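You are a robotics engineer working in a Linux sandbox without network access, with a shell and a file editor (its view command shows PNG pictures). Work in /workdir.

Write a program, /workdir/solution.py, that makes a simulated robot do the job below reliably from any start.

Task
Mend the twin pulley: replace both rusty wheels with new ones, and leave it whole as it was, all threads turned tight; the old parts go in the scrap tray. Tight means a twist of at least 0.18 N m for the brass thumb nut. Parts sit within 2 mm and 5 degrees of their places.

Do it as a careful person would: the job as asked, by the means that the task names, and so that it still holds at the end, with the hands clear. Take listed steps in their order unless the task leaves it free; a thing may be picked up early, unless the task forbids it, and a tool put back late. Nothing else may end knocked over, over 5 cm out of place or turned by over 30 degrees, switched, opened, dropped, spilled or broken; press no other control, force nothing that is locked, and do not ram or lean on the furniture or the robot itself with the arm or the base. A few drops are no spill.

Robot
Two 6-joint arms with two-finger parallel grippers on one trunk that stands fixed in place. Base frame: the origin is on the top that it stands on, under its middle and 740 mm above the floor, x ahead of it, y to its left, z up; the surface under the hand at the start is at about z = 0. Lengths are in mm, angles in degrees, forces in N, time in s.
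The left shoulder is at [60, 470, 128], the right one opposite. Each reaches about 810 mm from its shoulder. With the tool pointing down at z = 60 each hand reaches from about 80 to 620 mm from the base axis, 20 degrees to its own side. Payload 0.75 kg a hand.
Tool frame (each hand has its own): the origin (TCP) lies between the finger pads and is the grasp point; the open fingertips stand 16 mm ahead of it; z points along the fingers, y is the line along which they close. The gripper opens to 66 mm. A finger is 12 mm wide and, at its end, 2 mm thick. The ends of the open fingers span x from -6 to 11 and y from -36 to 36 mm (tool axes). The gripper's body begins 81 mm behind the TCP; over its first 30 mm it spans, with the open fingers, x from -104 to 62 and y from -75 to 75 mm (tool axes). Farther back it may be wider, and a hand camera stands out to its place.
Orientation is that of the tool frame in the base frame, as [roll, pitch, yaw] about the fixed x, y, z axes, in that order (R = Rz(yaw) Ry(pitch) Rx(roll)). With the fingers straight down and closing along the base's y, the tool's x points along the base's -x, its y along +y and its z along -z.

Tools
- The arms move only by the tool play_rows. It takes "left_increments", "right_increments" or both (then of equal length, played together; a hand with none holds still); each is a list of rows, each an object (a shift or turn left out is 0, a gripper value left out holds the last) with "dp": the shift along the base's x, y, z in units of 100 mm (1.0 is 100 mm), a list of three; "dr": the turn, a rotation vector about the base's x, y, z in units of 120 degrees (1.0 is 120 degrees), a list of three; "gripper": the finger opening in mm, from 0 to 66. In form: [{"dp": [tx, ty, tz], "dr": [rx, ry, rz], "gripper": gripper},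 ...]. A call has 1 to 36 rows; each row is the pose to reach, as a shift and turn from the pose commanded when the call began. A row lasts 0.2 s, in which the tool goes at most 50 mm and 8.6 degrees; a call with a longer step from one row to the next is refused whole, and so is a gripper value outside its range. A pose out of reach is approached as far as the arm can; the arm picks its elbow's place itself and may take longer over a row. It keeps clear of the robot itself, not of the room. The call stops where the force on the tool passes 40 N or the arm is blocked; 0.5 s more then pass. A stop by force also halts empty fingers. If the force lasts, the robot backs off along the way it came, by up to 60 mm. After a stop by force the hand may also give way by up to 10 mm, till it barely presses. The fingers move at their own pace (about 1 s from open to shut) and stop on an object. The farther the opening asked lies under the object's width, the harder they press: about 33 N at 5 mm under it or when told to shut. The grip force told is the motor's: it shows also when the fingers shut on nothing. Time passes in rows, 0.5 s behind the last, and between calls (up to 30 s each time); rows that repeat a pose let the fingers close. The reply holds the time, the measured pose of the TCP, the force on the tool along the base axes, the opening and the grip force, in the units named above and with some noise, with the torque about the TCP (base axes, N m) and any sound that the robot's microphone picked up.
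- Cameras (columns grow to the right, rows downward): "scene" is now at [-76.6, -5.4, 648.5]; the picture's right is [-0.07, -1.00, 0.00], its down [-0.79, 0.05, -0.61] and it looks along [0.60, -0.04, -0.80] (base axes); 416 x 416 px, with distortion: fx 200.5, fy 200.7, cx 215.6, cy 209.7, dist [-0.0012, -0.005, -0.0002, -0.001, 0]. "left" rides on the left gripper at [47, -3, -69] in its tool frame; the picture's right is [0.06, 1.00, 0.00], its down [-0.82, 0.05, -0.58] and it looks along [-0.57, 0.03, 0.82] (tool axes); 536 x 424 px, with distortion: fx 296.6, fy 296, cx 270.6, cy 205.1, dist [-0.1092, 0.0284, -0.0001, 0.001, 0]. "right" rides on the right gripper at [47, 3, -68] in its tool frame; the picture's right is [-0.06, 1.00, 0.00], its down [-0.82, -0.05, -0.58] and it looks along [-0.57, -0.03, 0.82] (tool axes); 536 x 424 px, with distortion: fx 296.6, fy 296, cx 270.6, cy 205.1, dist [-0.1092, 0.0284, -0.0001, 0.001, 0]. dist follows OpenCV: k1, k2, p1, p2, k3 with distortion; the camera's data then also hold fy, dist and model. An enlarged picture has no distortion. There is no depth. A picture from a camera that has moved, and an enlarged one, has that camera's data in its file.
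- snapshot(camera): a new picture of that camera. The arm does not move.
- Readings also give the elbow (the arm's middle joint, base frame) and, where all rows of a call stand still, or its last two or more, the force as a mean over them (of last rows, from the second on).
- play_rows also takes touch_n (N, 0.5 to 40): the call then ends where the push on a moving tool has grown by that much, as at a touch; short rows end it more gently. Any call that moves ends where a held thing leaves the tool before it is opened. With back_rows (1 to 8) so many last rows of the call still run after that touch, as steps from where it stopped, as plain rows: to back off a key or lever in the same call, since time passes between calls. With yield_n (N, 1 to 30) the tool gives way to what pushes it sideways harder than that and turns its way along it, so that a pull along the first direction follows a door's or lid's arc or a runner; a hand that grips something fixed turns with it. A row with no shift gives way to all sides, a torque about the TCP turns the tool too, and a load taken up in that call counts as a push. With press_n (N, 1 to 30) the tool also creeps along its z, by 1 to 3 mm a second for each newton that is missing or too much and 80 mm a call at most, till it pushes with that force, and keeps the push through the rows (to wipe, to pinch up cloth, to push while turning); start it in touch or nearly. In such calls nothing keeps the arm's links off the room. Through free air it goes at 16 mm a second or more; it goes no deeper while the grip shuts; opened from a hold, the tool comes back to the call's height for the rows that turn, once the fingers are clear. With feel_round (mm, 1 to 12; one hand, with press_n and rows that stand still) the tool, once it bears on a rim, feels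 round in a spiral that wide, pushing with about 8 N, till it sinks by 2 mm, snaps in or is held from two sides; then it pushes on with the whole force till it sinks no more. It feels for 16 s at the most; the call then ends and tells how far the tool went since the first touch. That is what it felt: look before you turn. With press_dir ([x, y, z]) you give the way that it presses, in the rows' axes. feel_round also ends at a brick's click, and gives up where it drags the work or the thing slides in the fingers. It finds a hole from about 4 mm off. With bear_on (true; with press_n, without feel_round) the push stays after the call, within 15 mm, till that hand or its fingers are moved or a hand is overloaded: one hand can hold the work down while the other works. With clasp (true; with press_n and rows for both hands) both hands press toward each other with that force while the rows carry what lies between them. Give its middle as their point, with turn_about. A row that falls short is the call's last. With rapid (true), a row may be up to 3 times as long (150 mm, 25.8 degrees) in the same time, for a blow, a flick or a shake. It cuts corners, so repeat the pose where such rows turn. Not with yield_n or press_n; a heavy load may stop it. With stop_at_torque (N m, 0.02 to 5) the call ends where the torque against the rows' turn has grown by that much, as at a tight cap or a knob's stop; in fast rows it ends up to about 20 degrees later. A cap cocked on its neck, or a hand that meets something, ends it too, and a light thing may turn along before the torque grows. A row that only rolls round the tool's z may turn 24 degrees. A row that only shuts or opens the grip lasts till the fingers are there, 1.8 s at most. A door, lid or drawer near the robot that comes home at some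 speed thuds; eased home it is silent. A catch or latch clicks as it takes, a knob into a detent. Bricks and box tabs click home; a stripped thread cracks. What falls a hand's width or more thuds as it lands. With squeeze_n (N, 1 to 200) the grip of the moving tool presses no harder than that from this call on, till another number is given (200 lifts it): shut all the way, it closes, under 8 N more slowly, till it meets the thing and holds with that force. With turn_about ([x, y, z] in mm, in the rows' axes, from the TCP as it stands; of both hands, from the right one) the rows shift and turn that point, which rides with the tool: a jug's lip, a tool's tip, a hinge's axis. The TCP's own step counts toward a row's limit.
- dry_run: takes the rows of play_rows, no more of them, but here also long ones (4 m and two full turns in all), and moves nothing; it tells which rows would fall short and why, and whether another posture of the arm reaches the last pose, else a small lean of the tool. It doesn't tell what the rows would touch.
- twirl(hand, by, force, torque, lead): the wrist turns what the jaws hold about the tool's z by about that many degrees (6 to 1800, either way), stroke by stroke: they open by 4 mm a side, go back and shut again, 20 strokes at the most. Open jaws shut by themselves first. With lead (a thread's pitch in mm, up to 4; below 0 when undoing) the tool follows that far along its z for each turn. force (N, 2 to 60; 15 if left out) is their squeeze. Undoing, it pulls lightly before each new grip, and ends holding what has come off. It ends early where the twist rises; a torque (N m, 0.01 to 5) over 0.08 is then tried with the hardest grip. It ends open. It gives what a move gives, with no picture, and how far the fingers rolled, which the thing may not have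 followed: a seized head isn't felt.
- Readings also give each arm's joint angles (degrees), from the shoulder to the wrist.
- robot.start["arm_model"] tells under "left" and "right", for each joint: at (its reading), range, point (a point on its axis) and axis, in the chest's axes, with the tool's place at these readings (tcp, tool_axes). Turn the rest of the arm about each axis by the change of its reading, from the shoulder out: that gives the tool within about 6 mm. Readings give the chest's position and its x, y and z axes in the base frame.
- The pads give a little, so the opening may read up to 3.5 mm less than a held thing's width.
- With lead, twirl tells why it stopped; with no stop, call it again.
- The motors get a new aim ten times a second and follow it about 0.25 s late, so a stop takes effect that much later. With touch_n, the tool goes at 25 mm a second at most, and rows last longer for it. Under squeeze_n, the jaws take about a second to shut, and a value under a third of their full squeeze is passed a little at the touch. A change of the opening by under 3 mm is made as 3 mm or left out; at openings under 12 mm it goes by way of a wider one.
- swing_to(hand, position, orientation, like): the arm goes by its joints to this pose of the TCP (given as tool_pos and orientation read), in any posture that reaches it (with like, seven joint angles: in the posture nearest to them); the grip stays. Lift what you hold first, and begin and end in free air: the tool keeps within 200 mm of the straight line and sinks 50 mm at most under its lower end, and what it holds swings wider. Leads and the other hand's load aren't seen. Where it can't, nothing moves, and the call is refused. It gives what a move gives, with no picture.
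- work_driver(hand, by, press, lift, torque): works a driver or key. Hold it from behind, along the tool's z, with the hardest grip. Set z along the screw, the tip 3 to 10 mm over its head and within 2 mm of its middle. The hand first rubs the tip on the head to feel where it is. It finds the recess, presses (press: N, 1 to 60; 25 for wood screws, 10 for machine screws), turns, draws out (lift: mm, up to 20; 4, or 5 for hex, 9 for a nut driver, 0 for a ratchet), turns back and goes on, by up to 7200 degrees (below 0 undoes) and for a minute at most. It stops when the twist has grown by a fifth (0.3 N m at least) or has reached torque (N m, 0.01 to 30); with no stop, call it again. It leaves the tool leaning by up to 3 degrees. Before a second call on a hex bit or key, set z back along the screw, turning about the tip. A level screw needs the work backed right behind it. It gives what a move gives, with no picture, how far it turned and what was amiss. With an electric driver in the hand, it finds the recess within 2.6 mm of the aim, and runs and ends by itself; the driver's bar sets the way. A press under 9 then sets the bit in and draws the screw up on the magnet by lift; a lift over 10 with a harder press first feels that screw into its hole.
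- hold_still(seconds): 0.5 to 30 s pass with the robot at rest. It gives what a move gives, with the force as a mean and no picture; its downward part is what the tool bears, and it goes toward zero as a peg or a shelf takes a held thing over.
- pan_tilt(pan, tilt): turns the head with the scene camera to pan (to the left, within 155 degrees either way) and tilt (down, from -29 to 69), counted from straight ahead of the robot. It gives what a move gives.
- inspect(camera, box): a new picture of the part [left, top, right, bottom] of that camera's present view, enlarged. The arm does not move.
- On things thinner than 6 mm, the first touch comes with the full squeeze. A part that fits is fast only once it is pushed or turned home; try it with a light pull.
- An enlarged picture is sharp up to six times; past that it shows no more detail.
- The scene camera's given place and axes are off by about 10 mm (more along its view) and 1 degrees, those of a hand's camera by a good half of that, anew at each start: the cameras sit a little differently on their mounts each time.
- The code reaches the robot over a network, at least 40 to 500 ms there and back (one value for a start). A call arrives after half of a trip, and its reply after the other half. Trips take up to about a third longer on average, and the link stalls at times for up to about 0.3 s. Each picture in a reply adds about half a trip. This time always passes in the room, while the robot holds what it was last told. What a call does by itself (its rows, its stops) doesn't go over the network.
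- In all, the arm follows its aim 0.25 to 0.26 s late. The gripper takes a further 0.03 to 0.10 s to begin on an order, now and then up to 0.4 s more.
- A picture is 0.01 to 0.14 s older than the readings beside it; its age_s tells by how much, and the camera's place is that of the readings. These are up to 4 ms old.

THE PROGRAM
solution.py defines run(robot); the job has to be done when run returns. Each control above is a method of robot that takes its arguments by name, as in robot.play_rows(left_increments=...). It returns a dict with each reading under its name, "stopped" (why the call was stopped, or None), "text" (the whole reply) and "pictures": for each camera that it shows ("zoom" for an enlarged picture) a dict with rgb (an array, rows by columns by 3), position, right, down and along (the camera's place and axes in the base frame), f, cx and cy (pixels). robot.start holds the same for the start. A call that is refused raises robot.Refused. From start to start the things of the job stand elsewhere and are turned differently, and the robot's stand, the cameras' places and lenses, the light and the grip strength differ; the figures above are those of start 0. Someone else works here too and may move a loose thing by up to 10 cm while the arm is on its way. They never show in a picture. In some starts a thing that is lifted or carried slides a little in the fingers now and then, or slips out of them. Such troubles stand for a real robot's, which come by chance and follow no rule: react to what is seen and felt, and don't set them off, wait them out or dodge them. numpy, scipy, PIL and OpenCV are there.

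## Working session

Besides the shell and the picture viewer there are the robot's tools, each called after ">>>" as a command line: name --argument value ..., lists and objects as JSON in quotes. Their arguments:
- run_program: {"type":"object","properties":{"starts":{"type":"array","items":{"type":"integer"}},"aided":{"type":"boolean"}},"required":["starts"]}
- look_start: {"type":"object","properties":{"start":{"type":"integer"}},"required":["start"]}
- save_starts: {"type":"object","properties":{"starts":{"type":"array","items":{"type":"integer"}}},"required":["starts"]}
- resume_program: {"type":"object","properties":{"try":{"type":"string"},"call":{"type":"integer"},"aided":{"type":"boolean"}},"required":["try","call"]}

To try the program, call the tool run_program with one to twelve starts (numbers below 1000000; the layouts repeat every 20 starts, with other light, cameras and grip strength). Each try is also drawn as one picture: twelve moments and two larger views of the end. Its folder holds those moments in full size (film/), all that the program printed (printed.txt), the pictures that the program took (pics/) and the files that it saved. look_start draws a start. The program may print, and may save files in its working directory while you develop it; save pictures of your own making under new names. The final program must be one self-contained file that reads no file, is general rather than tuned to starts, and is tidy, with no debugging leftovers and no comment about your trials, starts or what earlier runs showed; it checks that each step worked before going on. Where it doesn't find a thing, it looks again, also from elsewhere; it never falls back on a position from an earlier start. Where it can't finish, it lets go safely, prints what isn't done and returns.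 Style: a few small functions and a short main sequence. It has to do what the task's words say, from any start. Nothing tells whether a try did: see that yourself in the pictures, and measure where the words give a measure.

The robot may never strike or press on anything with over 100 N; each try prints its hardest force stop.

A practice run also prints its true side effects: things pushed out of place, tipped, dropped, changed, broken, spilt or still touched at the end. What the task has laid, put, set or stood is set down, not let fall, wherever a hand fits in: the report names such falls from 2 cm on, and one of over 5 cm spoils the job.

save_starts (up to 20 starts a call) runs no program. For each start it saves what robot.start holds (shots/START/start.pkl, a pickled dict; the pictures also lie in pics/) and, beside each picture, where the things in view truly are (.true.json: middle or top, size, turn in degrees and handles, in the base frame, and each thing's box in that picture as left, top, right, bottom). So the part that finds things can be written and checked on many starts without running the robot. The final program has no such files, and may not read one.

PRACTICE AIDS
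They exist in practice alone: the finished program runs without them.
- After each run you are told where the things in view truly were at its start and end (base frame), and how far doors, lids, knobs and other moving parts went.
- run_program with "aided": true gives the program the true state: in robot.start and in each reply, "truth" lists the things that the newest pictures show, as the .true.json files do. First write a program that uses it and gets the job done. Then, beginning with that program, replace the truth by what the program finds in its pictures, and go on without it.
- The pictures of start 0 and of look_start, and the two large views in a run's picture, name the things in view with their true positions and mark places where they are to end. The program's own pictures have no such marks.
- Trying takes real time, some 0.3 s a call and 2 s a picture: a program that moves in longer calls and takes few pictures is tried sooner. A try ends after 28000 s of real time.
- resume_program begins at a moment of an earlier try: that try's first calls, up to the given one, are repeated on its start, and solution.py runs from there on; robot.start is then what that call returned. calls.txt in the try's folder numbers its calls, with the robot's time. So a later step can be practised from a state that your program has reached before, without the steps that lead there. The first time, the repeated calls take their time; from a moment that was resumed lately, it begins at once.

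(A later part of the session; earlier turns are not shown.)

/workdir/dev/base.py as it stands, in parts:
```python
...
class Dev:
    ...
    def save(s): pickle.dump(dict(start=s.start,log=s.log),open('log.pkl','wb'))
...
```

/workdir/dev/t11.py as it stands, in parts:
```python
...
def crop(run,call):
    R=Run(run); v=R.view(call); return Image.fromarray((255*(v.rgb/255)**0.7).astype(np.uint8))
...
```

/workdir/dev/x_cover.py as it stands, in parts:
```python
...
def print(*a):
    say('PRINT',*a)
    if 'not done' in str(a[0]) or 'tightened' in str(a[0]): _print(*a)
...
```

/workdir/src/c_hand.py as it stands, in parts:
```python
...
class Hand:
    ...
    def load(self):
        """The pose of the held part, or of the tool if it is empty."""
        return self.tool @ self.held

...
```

>>> run_program --starts '[3002,3023,3044,3067,3088,3111,3132,3154,3175,3196,3218,3239]'

```text
start 3002: the program ran to its end; ended at 917 s after 643 calls; force stops 0; side effects: none; picture: runs/049_start3002/film.png
truly, at the start (base frame, mm): new wheel middle [295.0, -340.0, 6.0], turned -172.0 degrees; new wheel middle [226.0, -261.0, 6.0], turned 148.0 degrees; pulley cover plate middle [240.0, -30.0, 53.0], turned -90.0 degrees; brass thumb nut middle [240.0, -30.0, 64.0], turned -90.0 degrees; rusty wheel middle [240.0, 10.0, 34.0], turned -90.0 degrees; rusty wheel middle [240.0, -70.0, 34.0], turned -90.0 degrees; scrap tray top [230.0, 280.0, 4.0], turned -90.0 degrees; leaflet middle [515.0, -62.0, 133.0], turned -74.0 degrees; scrap tray middle [230.0, 280.0, 14.0], turned -90.0 degrees
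truly, at the end (base frame, mm): new wheel middle [240.0, -70.0, 34.0], turned -91.0 degrees; steel collar middle [240.0, 10.0, 44.0], turned -92.0 degrees; new wheel middle [240.0, 10.0, 34.0], turned -169.0 degrees; steel collar middle [240.0, -70.0, 44.0], turned -91.0 degrees; pulley cover plate middle [240.0, -30.0, 53.0], turned -90.0 degrees; brass thumb nut middle [240.0, -30.0, 63.0], turned -36.0 degrees; rusty wheel middle [232.0, 240.0, 10.0], turned -89.0 degrees; rusty wheel middle [222.0, 323.0, 10.0], turned -131.0 degrees; scrap tray top [227.0, 279.0, 4.0], turned -90.0 degrees; scrap tray middle [227.0, 279.0, 14.0], turned -90.0 degrees
the new wheel is no longer under the hand
the brass thumb nut is tightened with 0.40 N m

start 3023: the program ran to its end; ended at 728 s after 585 calls; force stops 0; side effects: none; picture: runs/049_start3023/film.png
truly, at the start (base frame, mm): new wheel middle [137.0, -105.0, 6.0], turned 121.0 degrees; new wheel middle [261.0, -276.0, 6.0], turned -115.0 degrees; pulley cover plate middle [240.0, -80.0, 53.0], turned -90.0 degrees; brass thumb nut middle [240.0, -80.0, 64.0], turned -90.0 degrees; rusty wheel middle [240.0, -40.0, 34.0], turned -90.0 degrees; rusty wheel middle [240.0, -120.0, 34.0], turned -90.0 degrees; scrap tray top [230.0, 230.0, 4.0], turned -90.0 degrees; leaflet middle [502.0, -30.0, 133.0], turned -95.0 degrees; scrap tray middle [230.0, 230.0, 14.0], turned -90.0 degrees
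truly, at the end (base frame, mm): new wheel middle [240.0, -40.0, 34.0], turned 137.0 degrees; steel collar middle [240.0, -40.0, 44.0], turned -84.0 degrees; new wheel middle [240.0, -120.0, 34.0], turned -62.0 degrees; steel collar middle [240.0, -120.0, 44.0], turned -90.0 degrees; pulley cover plate middle [240.0, -80.0, 53.0], turned -90.0 degrees; brass thumb nut middle [240.0, -80.0, 63.0], turned -37.0 degrees; rusty wheel middle [229.0, 181.0, 10.0], turned -90.0 degrees; rusty wheel middle [226.0, 268.0, 10.0], turned -166.0 degrees; scrap tray top [225.0, 231.0, 4.0], turned -89.0 degrees; scrap tray middle [225.0, 231.0, 14.0], turned -89.0 degrees
the rusty wheel is no longer under the hand
the brass thumb nut is tightened with 0.38 N m

start 3044: the program ran to its end; ended at 1028 s after 637 calls; force stops 0; side effects: none; picture: runs/049_start3044/film.png
truly, at the start (base frame, mm): new wheel middle [405.0, -347.0, 6.0], turned -100.0 degrees; new wheel middle [141.0, -304.0, 6.0], turned 153.0 degrees; pulley cover plate middle [340.0, -30.0, 53.0], turned -90.0 degrees; brass thumb nut middle [340.0, -30.0, 64.0], turned -90.0 degrees; rusty wheel middle [340.0, 10.0, 34.0], turned -90.0 degrees; rusty wheel middle [340.0, -70.0, 34.0], turned -90.0 degrees; scrap tray top [330.0, 280.0, 4.0], turned -90.0 degrees; scrap tray middle [330.0, 280.0, 14.0], turned -90.0 degrees; leaflet middle [592.0, -55.0, 133.0], turned -107.0 degrees
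truly, at the end (base frame, mm): new wheel middle [340.0, -70.0, 34.0], turned -29.0 degrees; steel collar middle [340.0, 10.0, 44.0], turned -90.0 degrees; new wheel middle [340.0, 10.0, 34.0], turned -177.0 degrees; steel collar middle [340.0, -70.0, 44.0], turned -89.0 degrees; pulley cover plate middle [340.0, -30.0, 53.0], turned -90.0 degrees; brass thumb nut middle [340.0, -30.0, 63.0], turned -35.0 degrees; rusty wheel middle [333.0, 233.0, 10.0], turned -90.0 degrees; rusty wheel middle [330.0, 317.0, 10.0], turned -135.0 degrees; scrap tray top [329.0, 280.0, 4.0], turned -90.0 degrees; scrap tray middle [329.0, 280.0, 14.0], turned -90.0 degrees
the brass thumb nut is tightened with 0.34 N m

start 3067: the program ran to its end; ended at 756 s after 614 calls; force stops 0; side effects: none; picture: runs/049_start3067/film.png
truly, at the start (base frame, mm): new wheel middle [260.0, -345.0, 6.0], turned 161.0 degrees; new wheel middle [252.0, -155.0, 6.0], turned -140.0 degrees; pulley cover plate middle [290.0, 20.0, 53.0], turned -90.0 degrees; brass thumb nut middle [290.0, 20.0, 64.0], turned -90.0 degrees; rusty wheel middle [290.0, 60.0, 34.0], turned -90.0 degrees; rusty wheel middle [290.0, -20.0, 34.0], turned -90.0 degrees; scrap tray top [280.0, 330.0, 4.0], turned -90.0 degrees; leaflet middle [484.0, 54.0, 133.0], turned -90.0 degrees; scrap tray middle [280.0, 330.0, 14.0], turned -90.0 degrees
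truly, at the end (base frame, mm): new wheel middle [290.0, -20.0, 34.0], turned -141.0 degrees; new wheel middle [290.0, 60.0, 34.0], turned -134.0 degrees; pulley cover plate middle [290.0, 20.0, 53.0], turned -90.0 degrees; brass thumb nut middle [290.0, 20.0, 63.0], turned -35.0 degrees; rusty wheel middle [282.0, 288.0, 10.0], turned 90.0 degrees; rusty wheel middle [283.0, 364.0, 10.0], turned -91.0 degrees; scrap tray top [280.0, 330.0, 4.0], turned -90.0 degrees; scrap tray middle [280.0, 330.0, 14.0], turned -90.0 degrees
the brass thumb nut is tightened with 0.34 N m

start 3088: the program ran to its end; ended at 857 s after 684 calls; force stops 0; side effects: none; picture: runs/049_start3088/film.png
truly, at the start (base frame, mm): new wheel middle [127.0, -79.0, 6.0], turned -118.0 degrees; new wheel middle [205.0, -298.0, 6.0], turned -138.0 degrees; pulley cover plate middle [240.0, -80.0, 53.0], turned -90.0 degrees; brass thumb nut middle [240.0, -80.0, 64.0], turned -90.0 degrees; rusty wheel middle [240.0, -40.0, 34.0], turned -90.0 degrees; rusty wheel middle [240.0, -120.0, 34.0], turned -90.0 degrees; scrap tray top [230.0, 230.0, 4.0], turned -90.0 degrees; scrap tray middle [230.0, 230.0, 14.0], turned -90.0 degrees; leaflet middle [531.0, -79.0, 133.0], turned -102.0 degrees
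truly, at the end (base frame, mm): new wheel middle [240.0, -40.0, 34.0], turned -108.0 degrees; new wheel middle [240.0, -120.0, 34.0], turned -104.0 degrees; steel collar middle [240.0, -120.0, 44.0], turned -102.0 degrees; pulley cover plate middle [240.0, -80.0, 53.0], turned -90.0 degrees; brass thumb nut middle [240.0, -80.0, 63.0], turned -51.0 degrees; rusty wheel middle [225.0, 195.0, 10.0], turned -89.0 degrees; rusty wheel middle [229.0, 274.0, 10.0], turned -110.0 degrees; scrap tray top [230.0, 230.0, 4.0], turned -90.0 degrees; scrap tray middle [230.0, 230.0, 14.0], turned -90.0 degrees
the steel collar slipped in the right hand
the new wheel slipped in the right hand
the brass thumb nut is tightened with 0.37 N m

start 3111: the program ran to its end; ended at 947 s after 663 calls; force stops 0; side effects: none; picture: runs/049_start3111/film.png
truly, at the start (base frame, mm): new wheel middle [303.0, -362.0, 6.0], turned -44.0 degrees; new wheel middle [302.0, -506.0, 6.0], turned 41.0 degrees; pulley cover plate middle [240.0, -80.0, 53.0], turned -90.0 degrees; brass thumb nut middle [240.0, -80.0, 64.0], turned -90.0 degrees; rusty wheel middle [240.0, -40.0, 34.0], turned -90.0 degrees; rusty wheel middle [240.0, -120.0, 34.0], turned -90.0 degrees; scrap tray top [230.0, 230.0, 4.0], turned -90.0 degrees; scrap tray middle [230.0, 230.0, 14.0], turned -90.0 degrees
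truly, at the end (base frame, mm): new wheel middle [240.0, -40.0, 34.0], turned 26.0 degrees; steel collar middle [240.0, -40.0, 44.0], turned -94.0 degrees; new wheel middle [240.0, -120.0, 34.0], turned 139.0 degrees; steel collar middle [240.0, -120.0, 44.0], turned -89.0 degrees; pulley cover plate middle [240.0, -80.0, 53.0], turned -90.0 degrees; brass thumb nut middle [240.0, -80.0, 63.0], turned -36.0 degrees; rusty wheel middle [229.0, 190.0, 10.0], turned -91.0 degrees; rusty wheel middle [231.0, 272.0, 10.0], turned -112.0 degrees; scrap tray top [230.0, 230.0, 4.0], turned -90.0 degrees; scrap tray middle [230.0, 230.0, 14.0], turned -90.0 degrees
the brass thumb nut is tightened with 0.39 N m

start 3132: the program ran to its end; ended at 891 s after 696 calls; force stops 0; side effects: none; picture: runs/049_start3132/film.png
truly, at the start (base frame, mm): new wheel middle [101.0, -112.0, 6.0], turned -149.0 degrees; new wheel middle [273.0, -162.0, 6.0], turned 130.0 degrees; pulley cover plate middle [340.0, 20.0, 53.0], turned -90.0 degrees; brass thumb nut middle [340.0, 20.0, 64.0], turned -90.0 degrees; rusty wheel middle [340.0, 60.0, 34.0], turned -90.0 degrees; rusty wheel middle [340.0, -20.0, 34.0], turned -90.0 degrees; scrap tray top [330.0, 330.0, 4.0], turned -90.0 degrees; scrap tray middle [330.0, 330.0, 14.0], turned -90.0 degrees; leaflet middle [601.0, 4.0, 133.0], turned -87.0 degrees
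truly, at the end (base frame, mm): new wheel middle [340.0, 60.0, 34.0], turned 179.0 degrees; new wheel middle [340.0, -20.0, 34.0], turned 166.0 degrees; steel collar middle [340.0, -20.0, 44.0], turned -90.0 degrees; pulley cover plate middle [340.0, 20.0, 53.0], turned -90.0 degrees; brass thumb nut middle [340.0, 20.0, 63.0], turned -34.0 degrees; rusty wheel middle [328.0, 290.0, 10.0], turned -89.0 degrees; rusty wheel middle [330.0, 372.0, 10.0], turned -130.0 degrees; scrap tray top [330.0, 330.0, 4.0], turned -90.0 degrees; scrap tray middle [330.0, 330.0, 14.0], turned -90.0 degrees
the steel collar has missed its pin
the brass thumb nut is tightened with 0.37 N m

start 3154: the program ran to its end; ended at 816 s after 638 calls; force stops 0; side effects: none; picture: runs/049_start3154/film.png
truly, at the start (base frame, mm): new wheel middle [427.0, -78.0, 6.0], turned -41.0 degrees; new wheel middle [357.0, -310.0, 6.0], turned 60.0 degrees; pulley cover plate middle [290.0, -30.0, 53.0], turned -90.0 degrees; brass thumb nut middle [290.0, -30.0, 64.0], turned -90.0 degrees; rusty wheel middle [290.0, 10.0, 34.0], turned -90.0 degrees; rusty wheel middle [290.0, -70.0, 34.0], turned -90.0 degrees; scrap tray top [280.0, 280.0, 4.0], turned -90.0 degrees; leaflet middle [600.0, 42.0, 133.0], turned -84.0 degrees; scrap tray middle [280.0, 280.0, 14.0], turned -90.0 degrees
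truly, at the end (base frame, mm): new wheel middle [290.0, 10.0, 34.0], turned -18.0 degrees; steel collar middle [290.0, 10.0, 44.0], turned -90.0 degrees; new wheel middle [290.0, -70.0, 34.0], turned 120.0 degrees; steel collar middle [290.0, -70.0, 44.0], turned -88.0 degrees; pulley cover plate middle [290.0, -30.0, 53.0], turned -90.0 degrees; brass thumb nut middle [290.0, -30.0, 63.0], turned -37.0 degrees; rusty wheel middle [276.0, 241.0, 10.0], turned -90.0 degrees; rusty wheel middle [276.0, 324.0, 10.0], turned -120.0 degrees; scrap tray top [278.0, 280.0, 4.0], turned -90.0 degrees; scrap tray middle [278.0, 280.0, 14.0], turned -90.0 degrees
the brass thumb nut is tightened with 0.40 N m

start 3175: the program ran to its end; ended at 687 s after 568 calls; force stops 0; side effects: none; picture: runs/049_start3175/film.png
truly, at the start (base frame, mm): new wheel middle [185.0, -152.0, 6.0], turned 162.0 degrees; new wheel middle [152.0, 28.0, 6.0], turned -16.0 degrees; pulley cover plate middle [290.0, 20.0, 53.0], turned -90.0 degrees; brass thumb nut middle [290.0, 20.0, 64.0], turned -90.0 degrees; rusty wheel middle [290.0, 60.0, 34.0], turned -90.0 degrees; rusty wheel middle [290.0, -20.0, 34.0], turned -90.0 degrees; scrap tray top [280.0, 330.0, 4.0], turned -90.0 degrees; leaflet middle [543.0, -63.0, 133.0], turned -88.0 degrees; scrap tray middle [280.0, 330.0, 14.0], turned -90.0 degrees
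truly, at the end (base frame, mm): new wheel middle [290.0, -20.0, 34.0], turned -178.0 degrees; new wheel middle [290.0, 60.0, 34.0], turned -26.0 degrees; steel collar middle [290.0, -20.0, 44.0], turned -95.0 degrees; pulley cover plate middle [290.0, 20.0, 53.0], turned -90.0 degrees; brass thumb nut middle [290.0, 20.0, 63.0], turned -49.0 degrees; rusty wheel middle [276.0, 291.0, 10.0], turned -87.0 degrees; rusty wheel middle [279.0, 370.0, 10.0], turned -88.0 degrees; scrap tray top [280.0, 330.0, 4.0], turned -90.0 degrees; scrap tray middle [280.0, 330.0, 14.0], turned -90.0 degrees
the brass thumb nut is tightened with 0.36 N m

start 3196: the program ran to its end; ended at 746 s after 589 calls; force stops 0; side effects: none; picture: runs/049_start3196/film.png
truly, at the start (base frame, mm): new wheel middle [237.0, -496.0, 6.0], turned 118.0 degrees; new wheel middle [127.0, -296.0, 6.0], turned -162.0 degrees; pulley cover plate middle [140.0, -80.0, 53.0], turned -90.0 degrees; brass thumb nut middle [140.0, -80.0, 64.0], turned -90.0 degrees; rusty wheel middle [140.0, -40.0, 34.0], turned -90.0 degrees; rusty wheel middle [140.0, -120.0, 34.0], turned -90.0 degrees; scrap tray top [130.0, 230.0, 4.0], turned -90.0 degrees; leaflet middle [374.0, -108.0, 133.0], turned -89.0 degrees
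truly, at the end (base frame, mm): new wheel middle [140.0, -120.0, 34.0], turned -142.0 degrees; steel collar middle [140.0, -40.0, 44.0], turned -91.0 degrees; new wheel middle [140.0, -40.0, 34.0], turned -142.0 degrees; steel collar middle [140.0, -120.0, 44.0], turned -90.0 degrees; pulley cover plate middle [140.0, -80.0, 53.0], turned -90.0 degrees; brass thumb nut middle [140.0, -80.0, 63.0], turned -41.0 degrees; rusty wheel middle [131.0, 193.0, 10.0], turned -90.0 degrees; rusty wheel middle [134.0, 274.0, 10.0], turned -114.0 degrees; scrap tray top [129.0, 230.0, 4.0], turned -90.0 degrees; scrap tray middle [129.0, 230.0, 14.0], turned -90.0 degrees; leaflet middle [374.0, -108.0, 133.0], turned -89.0 degrees
the brass thumb nut is tightened with 0.37 N m

start 3218: the program ran to its end; ended at 764 s after 615 calls; force stops 0; side effects: none; picture: runs/049_start3218/film.png
truly, at the start (base frame, mm): new wheel middle [142.0, -44.0, 6.0], turned 9.0 degrees; new wheel middle [223.0, -271.0, 6.0], turned -118.0 degrees; pulley cover plate middle [290.0, 20.0, 53.0], turned -90.0 degrees; brass thumb nut middle [290.0, 20.0, 64.0], turned -90.0 degrees; rusty wheel middle [290.0, 60.0, 34.0], turned -90.0 degrees; rusty wheel middle [290.0, -20.0, 34.0], turned -90.0 degrees; scrap tray top [280.0, 330.0, 4.0], turned -90.0 degrees; leaflet middle [505.0, -70.0, 133.0], turned -107.0 degrees; scrap tray middle [280.0, 330.0, 14.0], turned -90.0 degrees
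truly, at the end (base frame, mm): new wheel middle [290.0, 60.0, 34.0], turned 10.0 degrees; new wheel middle [290.0, -20.0, 34.0], turned -77.0 degrees; pulley cover plate middle [290.0, 20.0, 53.0], turned -90.0 degrees; brass thumb nut middle [290.0, 20.0, 63.0], turned -31.0 degrees; rusty wheel middle [279.0, 287.0, 10.0], turned -91.0 degrees; rusty wheel middle [285.0, 359.0, 10.0], turned -91.0 degrees; scrap tray top [280.0, 330.0, 4.0], turned -90.0 degrees; scrap tray middle [280.0, 330.0, 14.0], turned -90.0 degrees
the brass thumb nut slipped in the left hand
the brass thumb nut is tightened with 0.34 N m

start 3239: the program ran to its end; ended at 814 s after 672 calls; force stops 0; side effects: none; picture: runs/049_start3239/film.png
truly, at the start (base frame, mm): new wheel middle [158.0, -272.0, 6.0], turned -33.0 degrees; new wheel middle [-7.0, -232.0, 6.0], turned 33.0 degrees; pulley cover plate middle [190.0, -80.0, 53.0], turned -90.0 degrees; brass thumb nut middle [190.0, -80.0, 64.0], turned -90.0 degrees; rusty wheel middle [190.0, -40.0, 34.0], turned -90.0 degrees; rusty wheel middle [190.0, -120.0, 34.0], turned -90.0 degrees; scrap tray top [180.0, 230.0, 4.0], turned -90.0 degrees; leaflet middle [444.0, -127.0, 133.0], turned -92.0 degrees; scrap tray middle [180.0, 230.0, 14.0], turned -90.0 degrees
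truly, at the end (base frame, mm): new wheel middle [190.0, -120.0, 34.0], turned -2.0 degrees; steel collar middle [190.0, -40.0, 44.0], turned -92.0 degrees; new wheel middle [190.0, -40.0, 34.0], turned 13.0 degrees; steel collar middle [190.0, -120.0, 44.0], turned -90.0 degrees; pulley cover plate middle [190.0, -80.0, 53.0], turned -90.0 degrees; brass thumb nut middle [190.0, -80.0, 63.0], turned -43.0 degrees; rusty wheel middle [174.0, 188.0, 10.0], turned -90.0 degrees; rusty wheel middle [174.0, 270.0, 10.0], turned 174.0 degrees; scrap tray top [178.0, 231.0, 4.0], turned -89.0 degrees; scrap tray middle [178.0, 231.0, 14.0], turned -89.0 degrees; leaflet middle [444.0, -127.0, 133.0], turned -92.0 degrees
the rusty wheel is no longer under the hand
the steel collar does not sit on its seat
the brass thumb nut is tightened with 0.37 N m
```

```bash
cd /workdir && cat > dev/t43.py <<'E'
import sys,glob,json,numpy as np
from PIL import Image, ImageDraw
# last hand picture of the pulley before the hand leaves it to fetch the cover
def series(run):
    out=[]
    for f in sorted(glob.glob(f'runs/{run}/pics/*.json'),key=lambda f:int(f.split('/')[-1].split('_')[0])):
        if 'left' in f or 'right' in f:
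            d=json.load(open(f)); out.append((f[:-5]+'.png',np.array(d['position']),np.array(d['along'])))
    return out
ims=[]
for a in sys.argv[1:]:
    run,x,y=a.split(':'); s=series(run); p=np.array([float(x),float(y)])
    near=[np.linalg.norm((c+al*(c[2]-50)/-al[2])[:2]*0+c[:2]-p)<105 and c[2]<215 for f,c,al in s]
    i=len(s)-1
    for _ in range(2):
        while not near[i]: i-=1
        while near[i]: i-=1
    while not near[i]: i-=1
    im=Image.open(s[i][0]).convert('RGB').crop((0,0,536,300)); ImageDraw.Draw(im).text((4,286),s[i][0][5:],fill='yellow'); ims.append(im)
m=Image.new('RGB',(536*3,300*((len(ims)+2)//3)))
for k,im in enumerate(ims): m.paste(im,((k%3)*536,(k//3)*300))
m.save('dev/m.png')
E
python3 dev/t43.py 049_start3067:290:20 049_start3088:240:-80 049_start3132:340:20 049_start3175:290:20 049_start3218:290:20 036_start2021:290:20 036_start2085:290:20 036_start2106:340:70 036_start2127:290:20
```

```text
(no output)
```

View /workdir/dev/m.png

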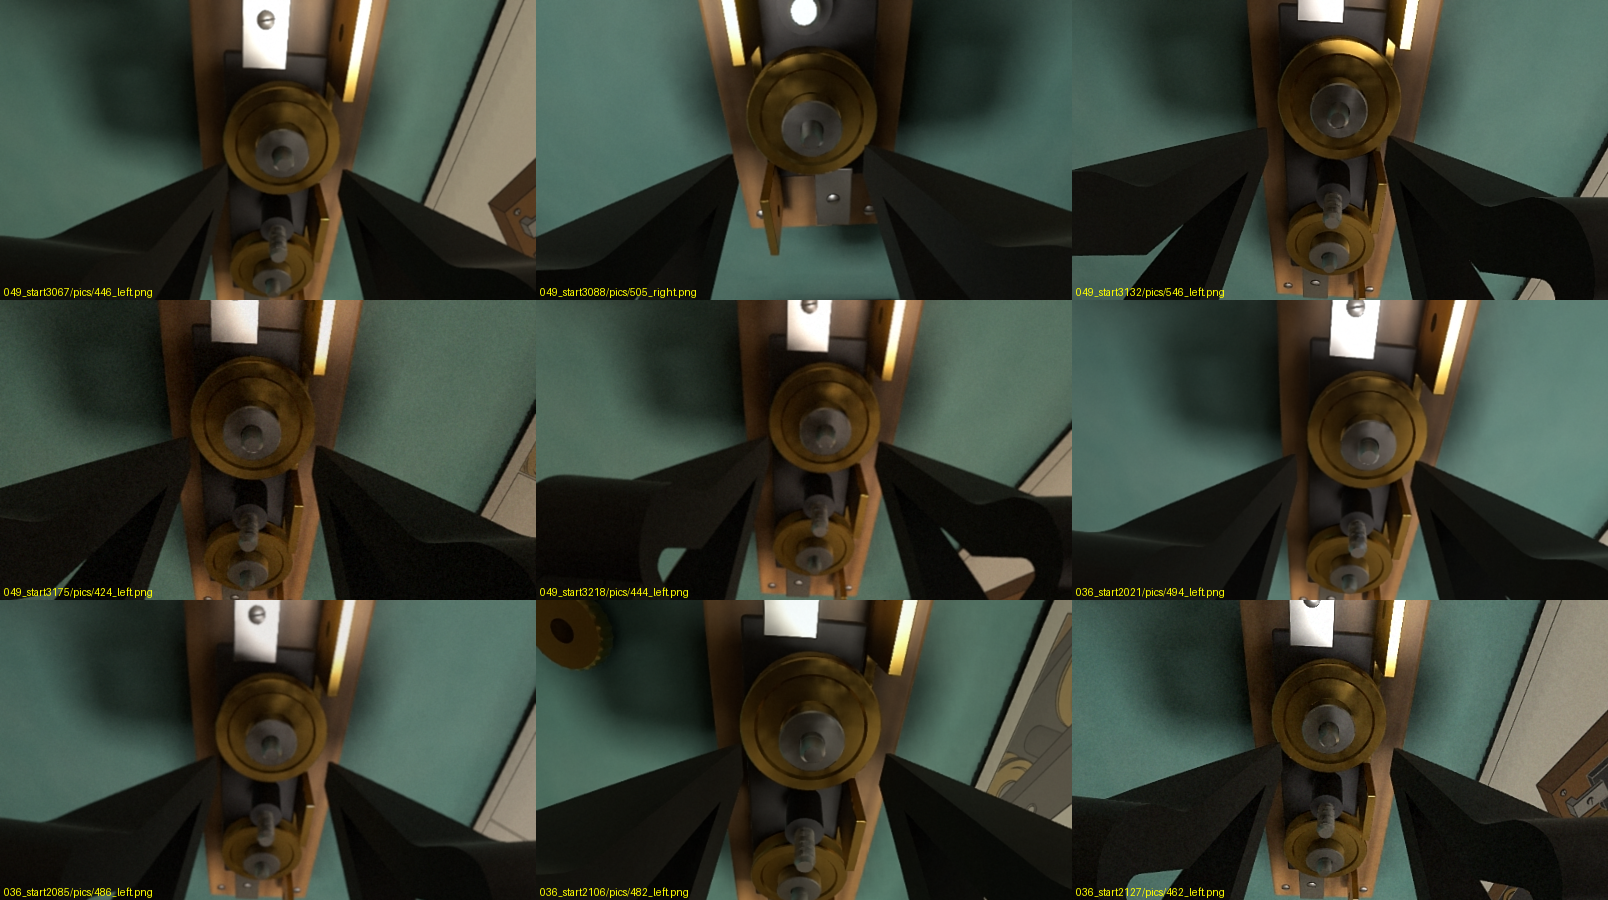

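```bash
cd /workdir && cat > dev/t44.py <<'E'
import sys,glob,json,numpy as np
from PIL import Image, ImageDraw
run,lo,hi,cols=sys.argv[1],int(sys.argv[2]),int(sys.argv[3]),int(sys.argv[4])
ims=[]
for f in sorted(glob.glob(f'runs/{run}/pics/*.json'),key=lambda f:int(f.split('/')[-1].split('_')[0])):
    n=int(f.split('/')[-1].split('_')[0])
    if lo<=n<=hi and 'zoom' not in f:
        d=json.load(open(f)); im=Image.open(f[:-5]+'.png').convert('RGB').crop((148,30,388,270)).resize((200,200))
        ImageDraw.Draw(im).text((2,188),f"{n}{f.split('_')[-1][0]} z{d['position'][2]:.0f}",fill='yellow'); ims.append(im)
m=Image.new('RGB',(200*cols,200*((len(ims)+cols-1)//cols)))
for k,im in enumerate(ims): m.paste(im,((k%cols)*200,(k//cols)*200))
m.save(sys.argv[5]); print(len(ims))
E
python3 dev/t44.py 049_start3132 440 520 8 dev/m.png; python3 dev/t44.py 049_start3239 420 520 8 dev/m2.png
```

```text
24
31
```

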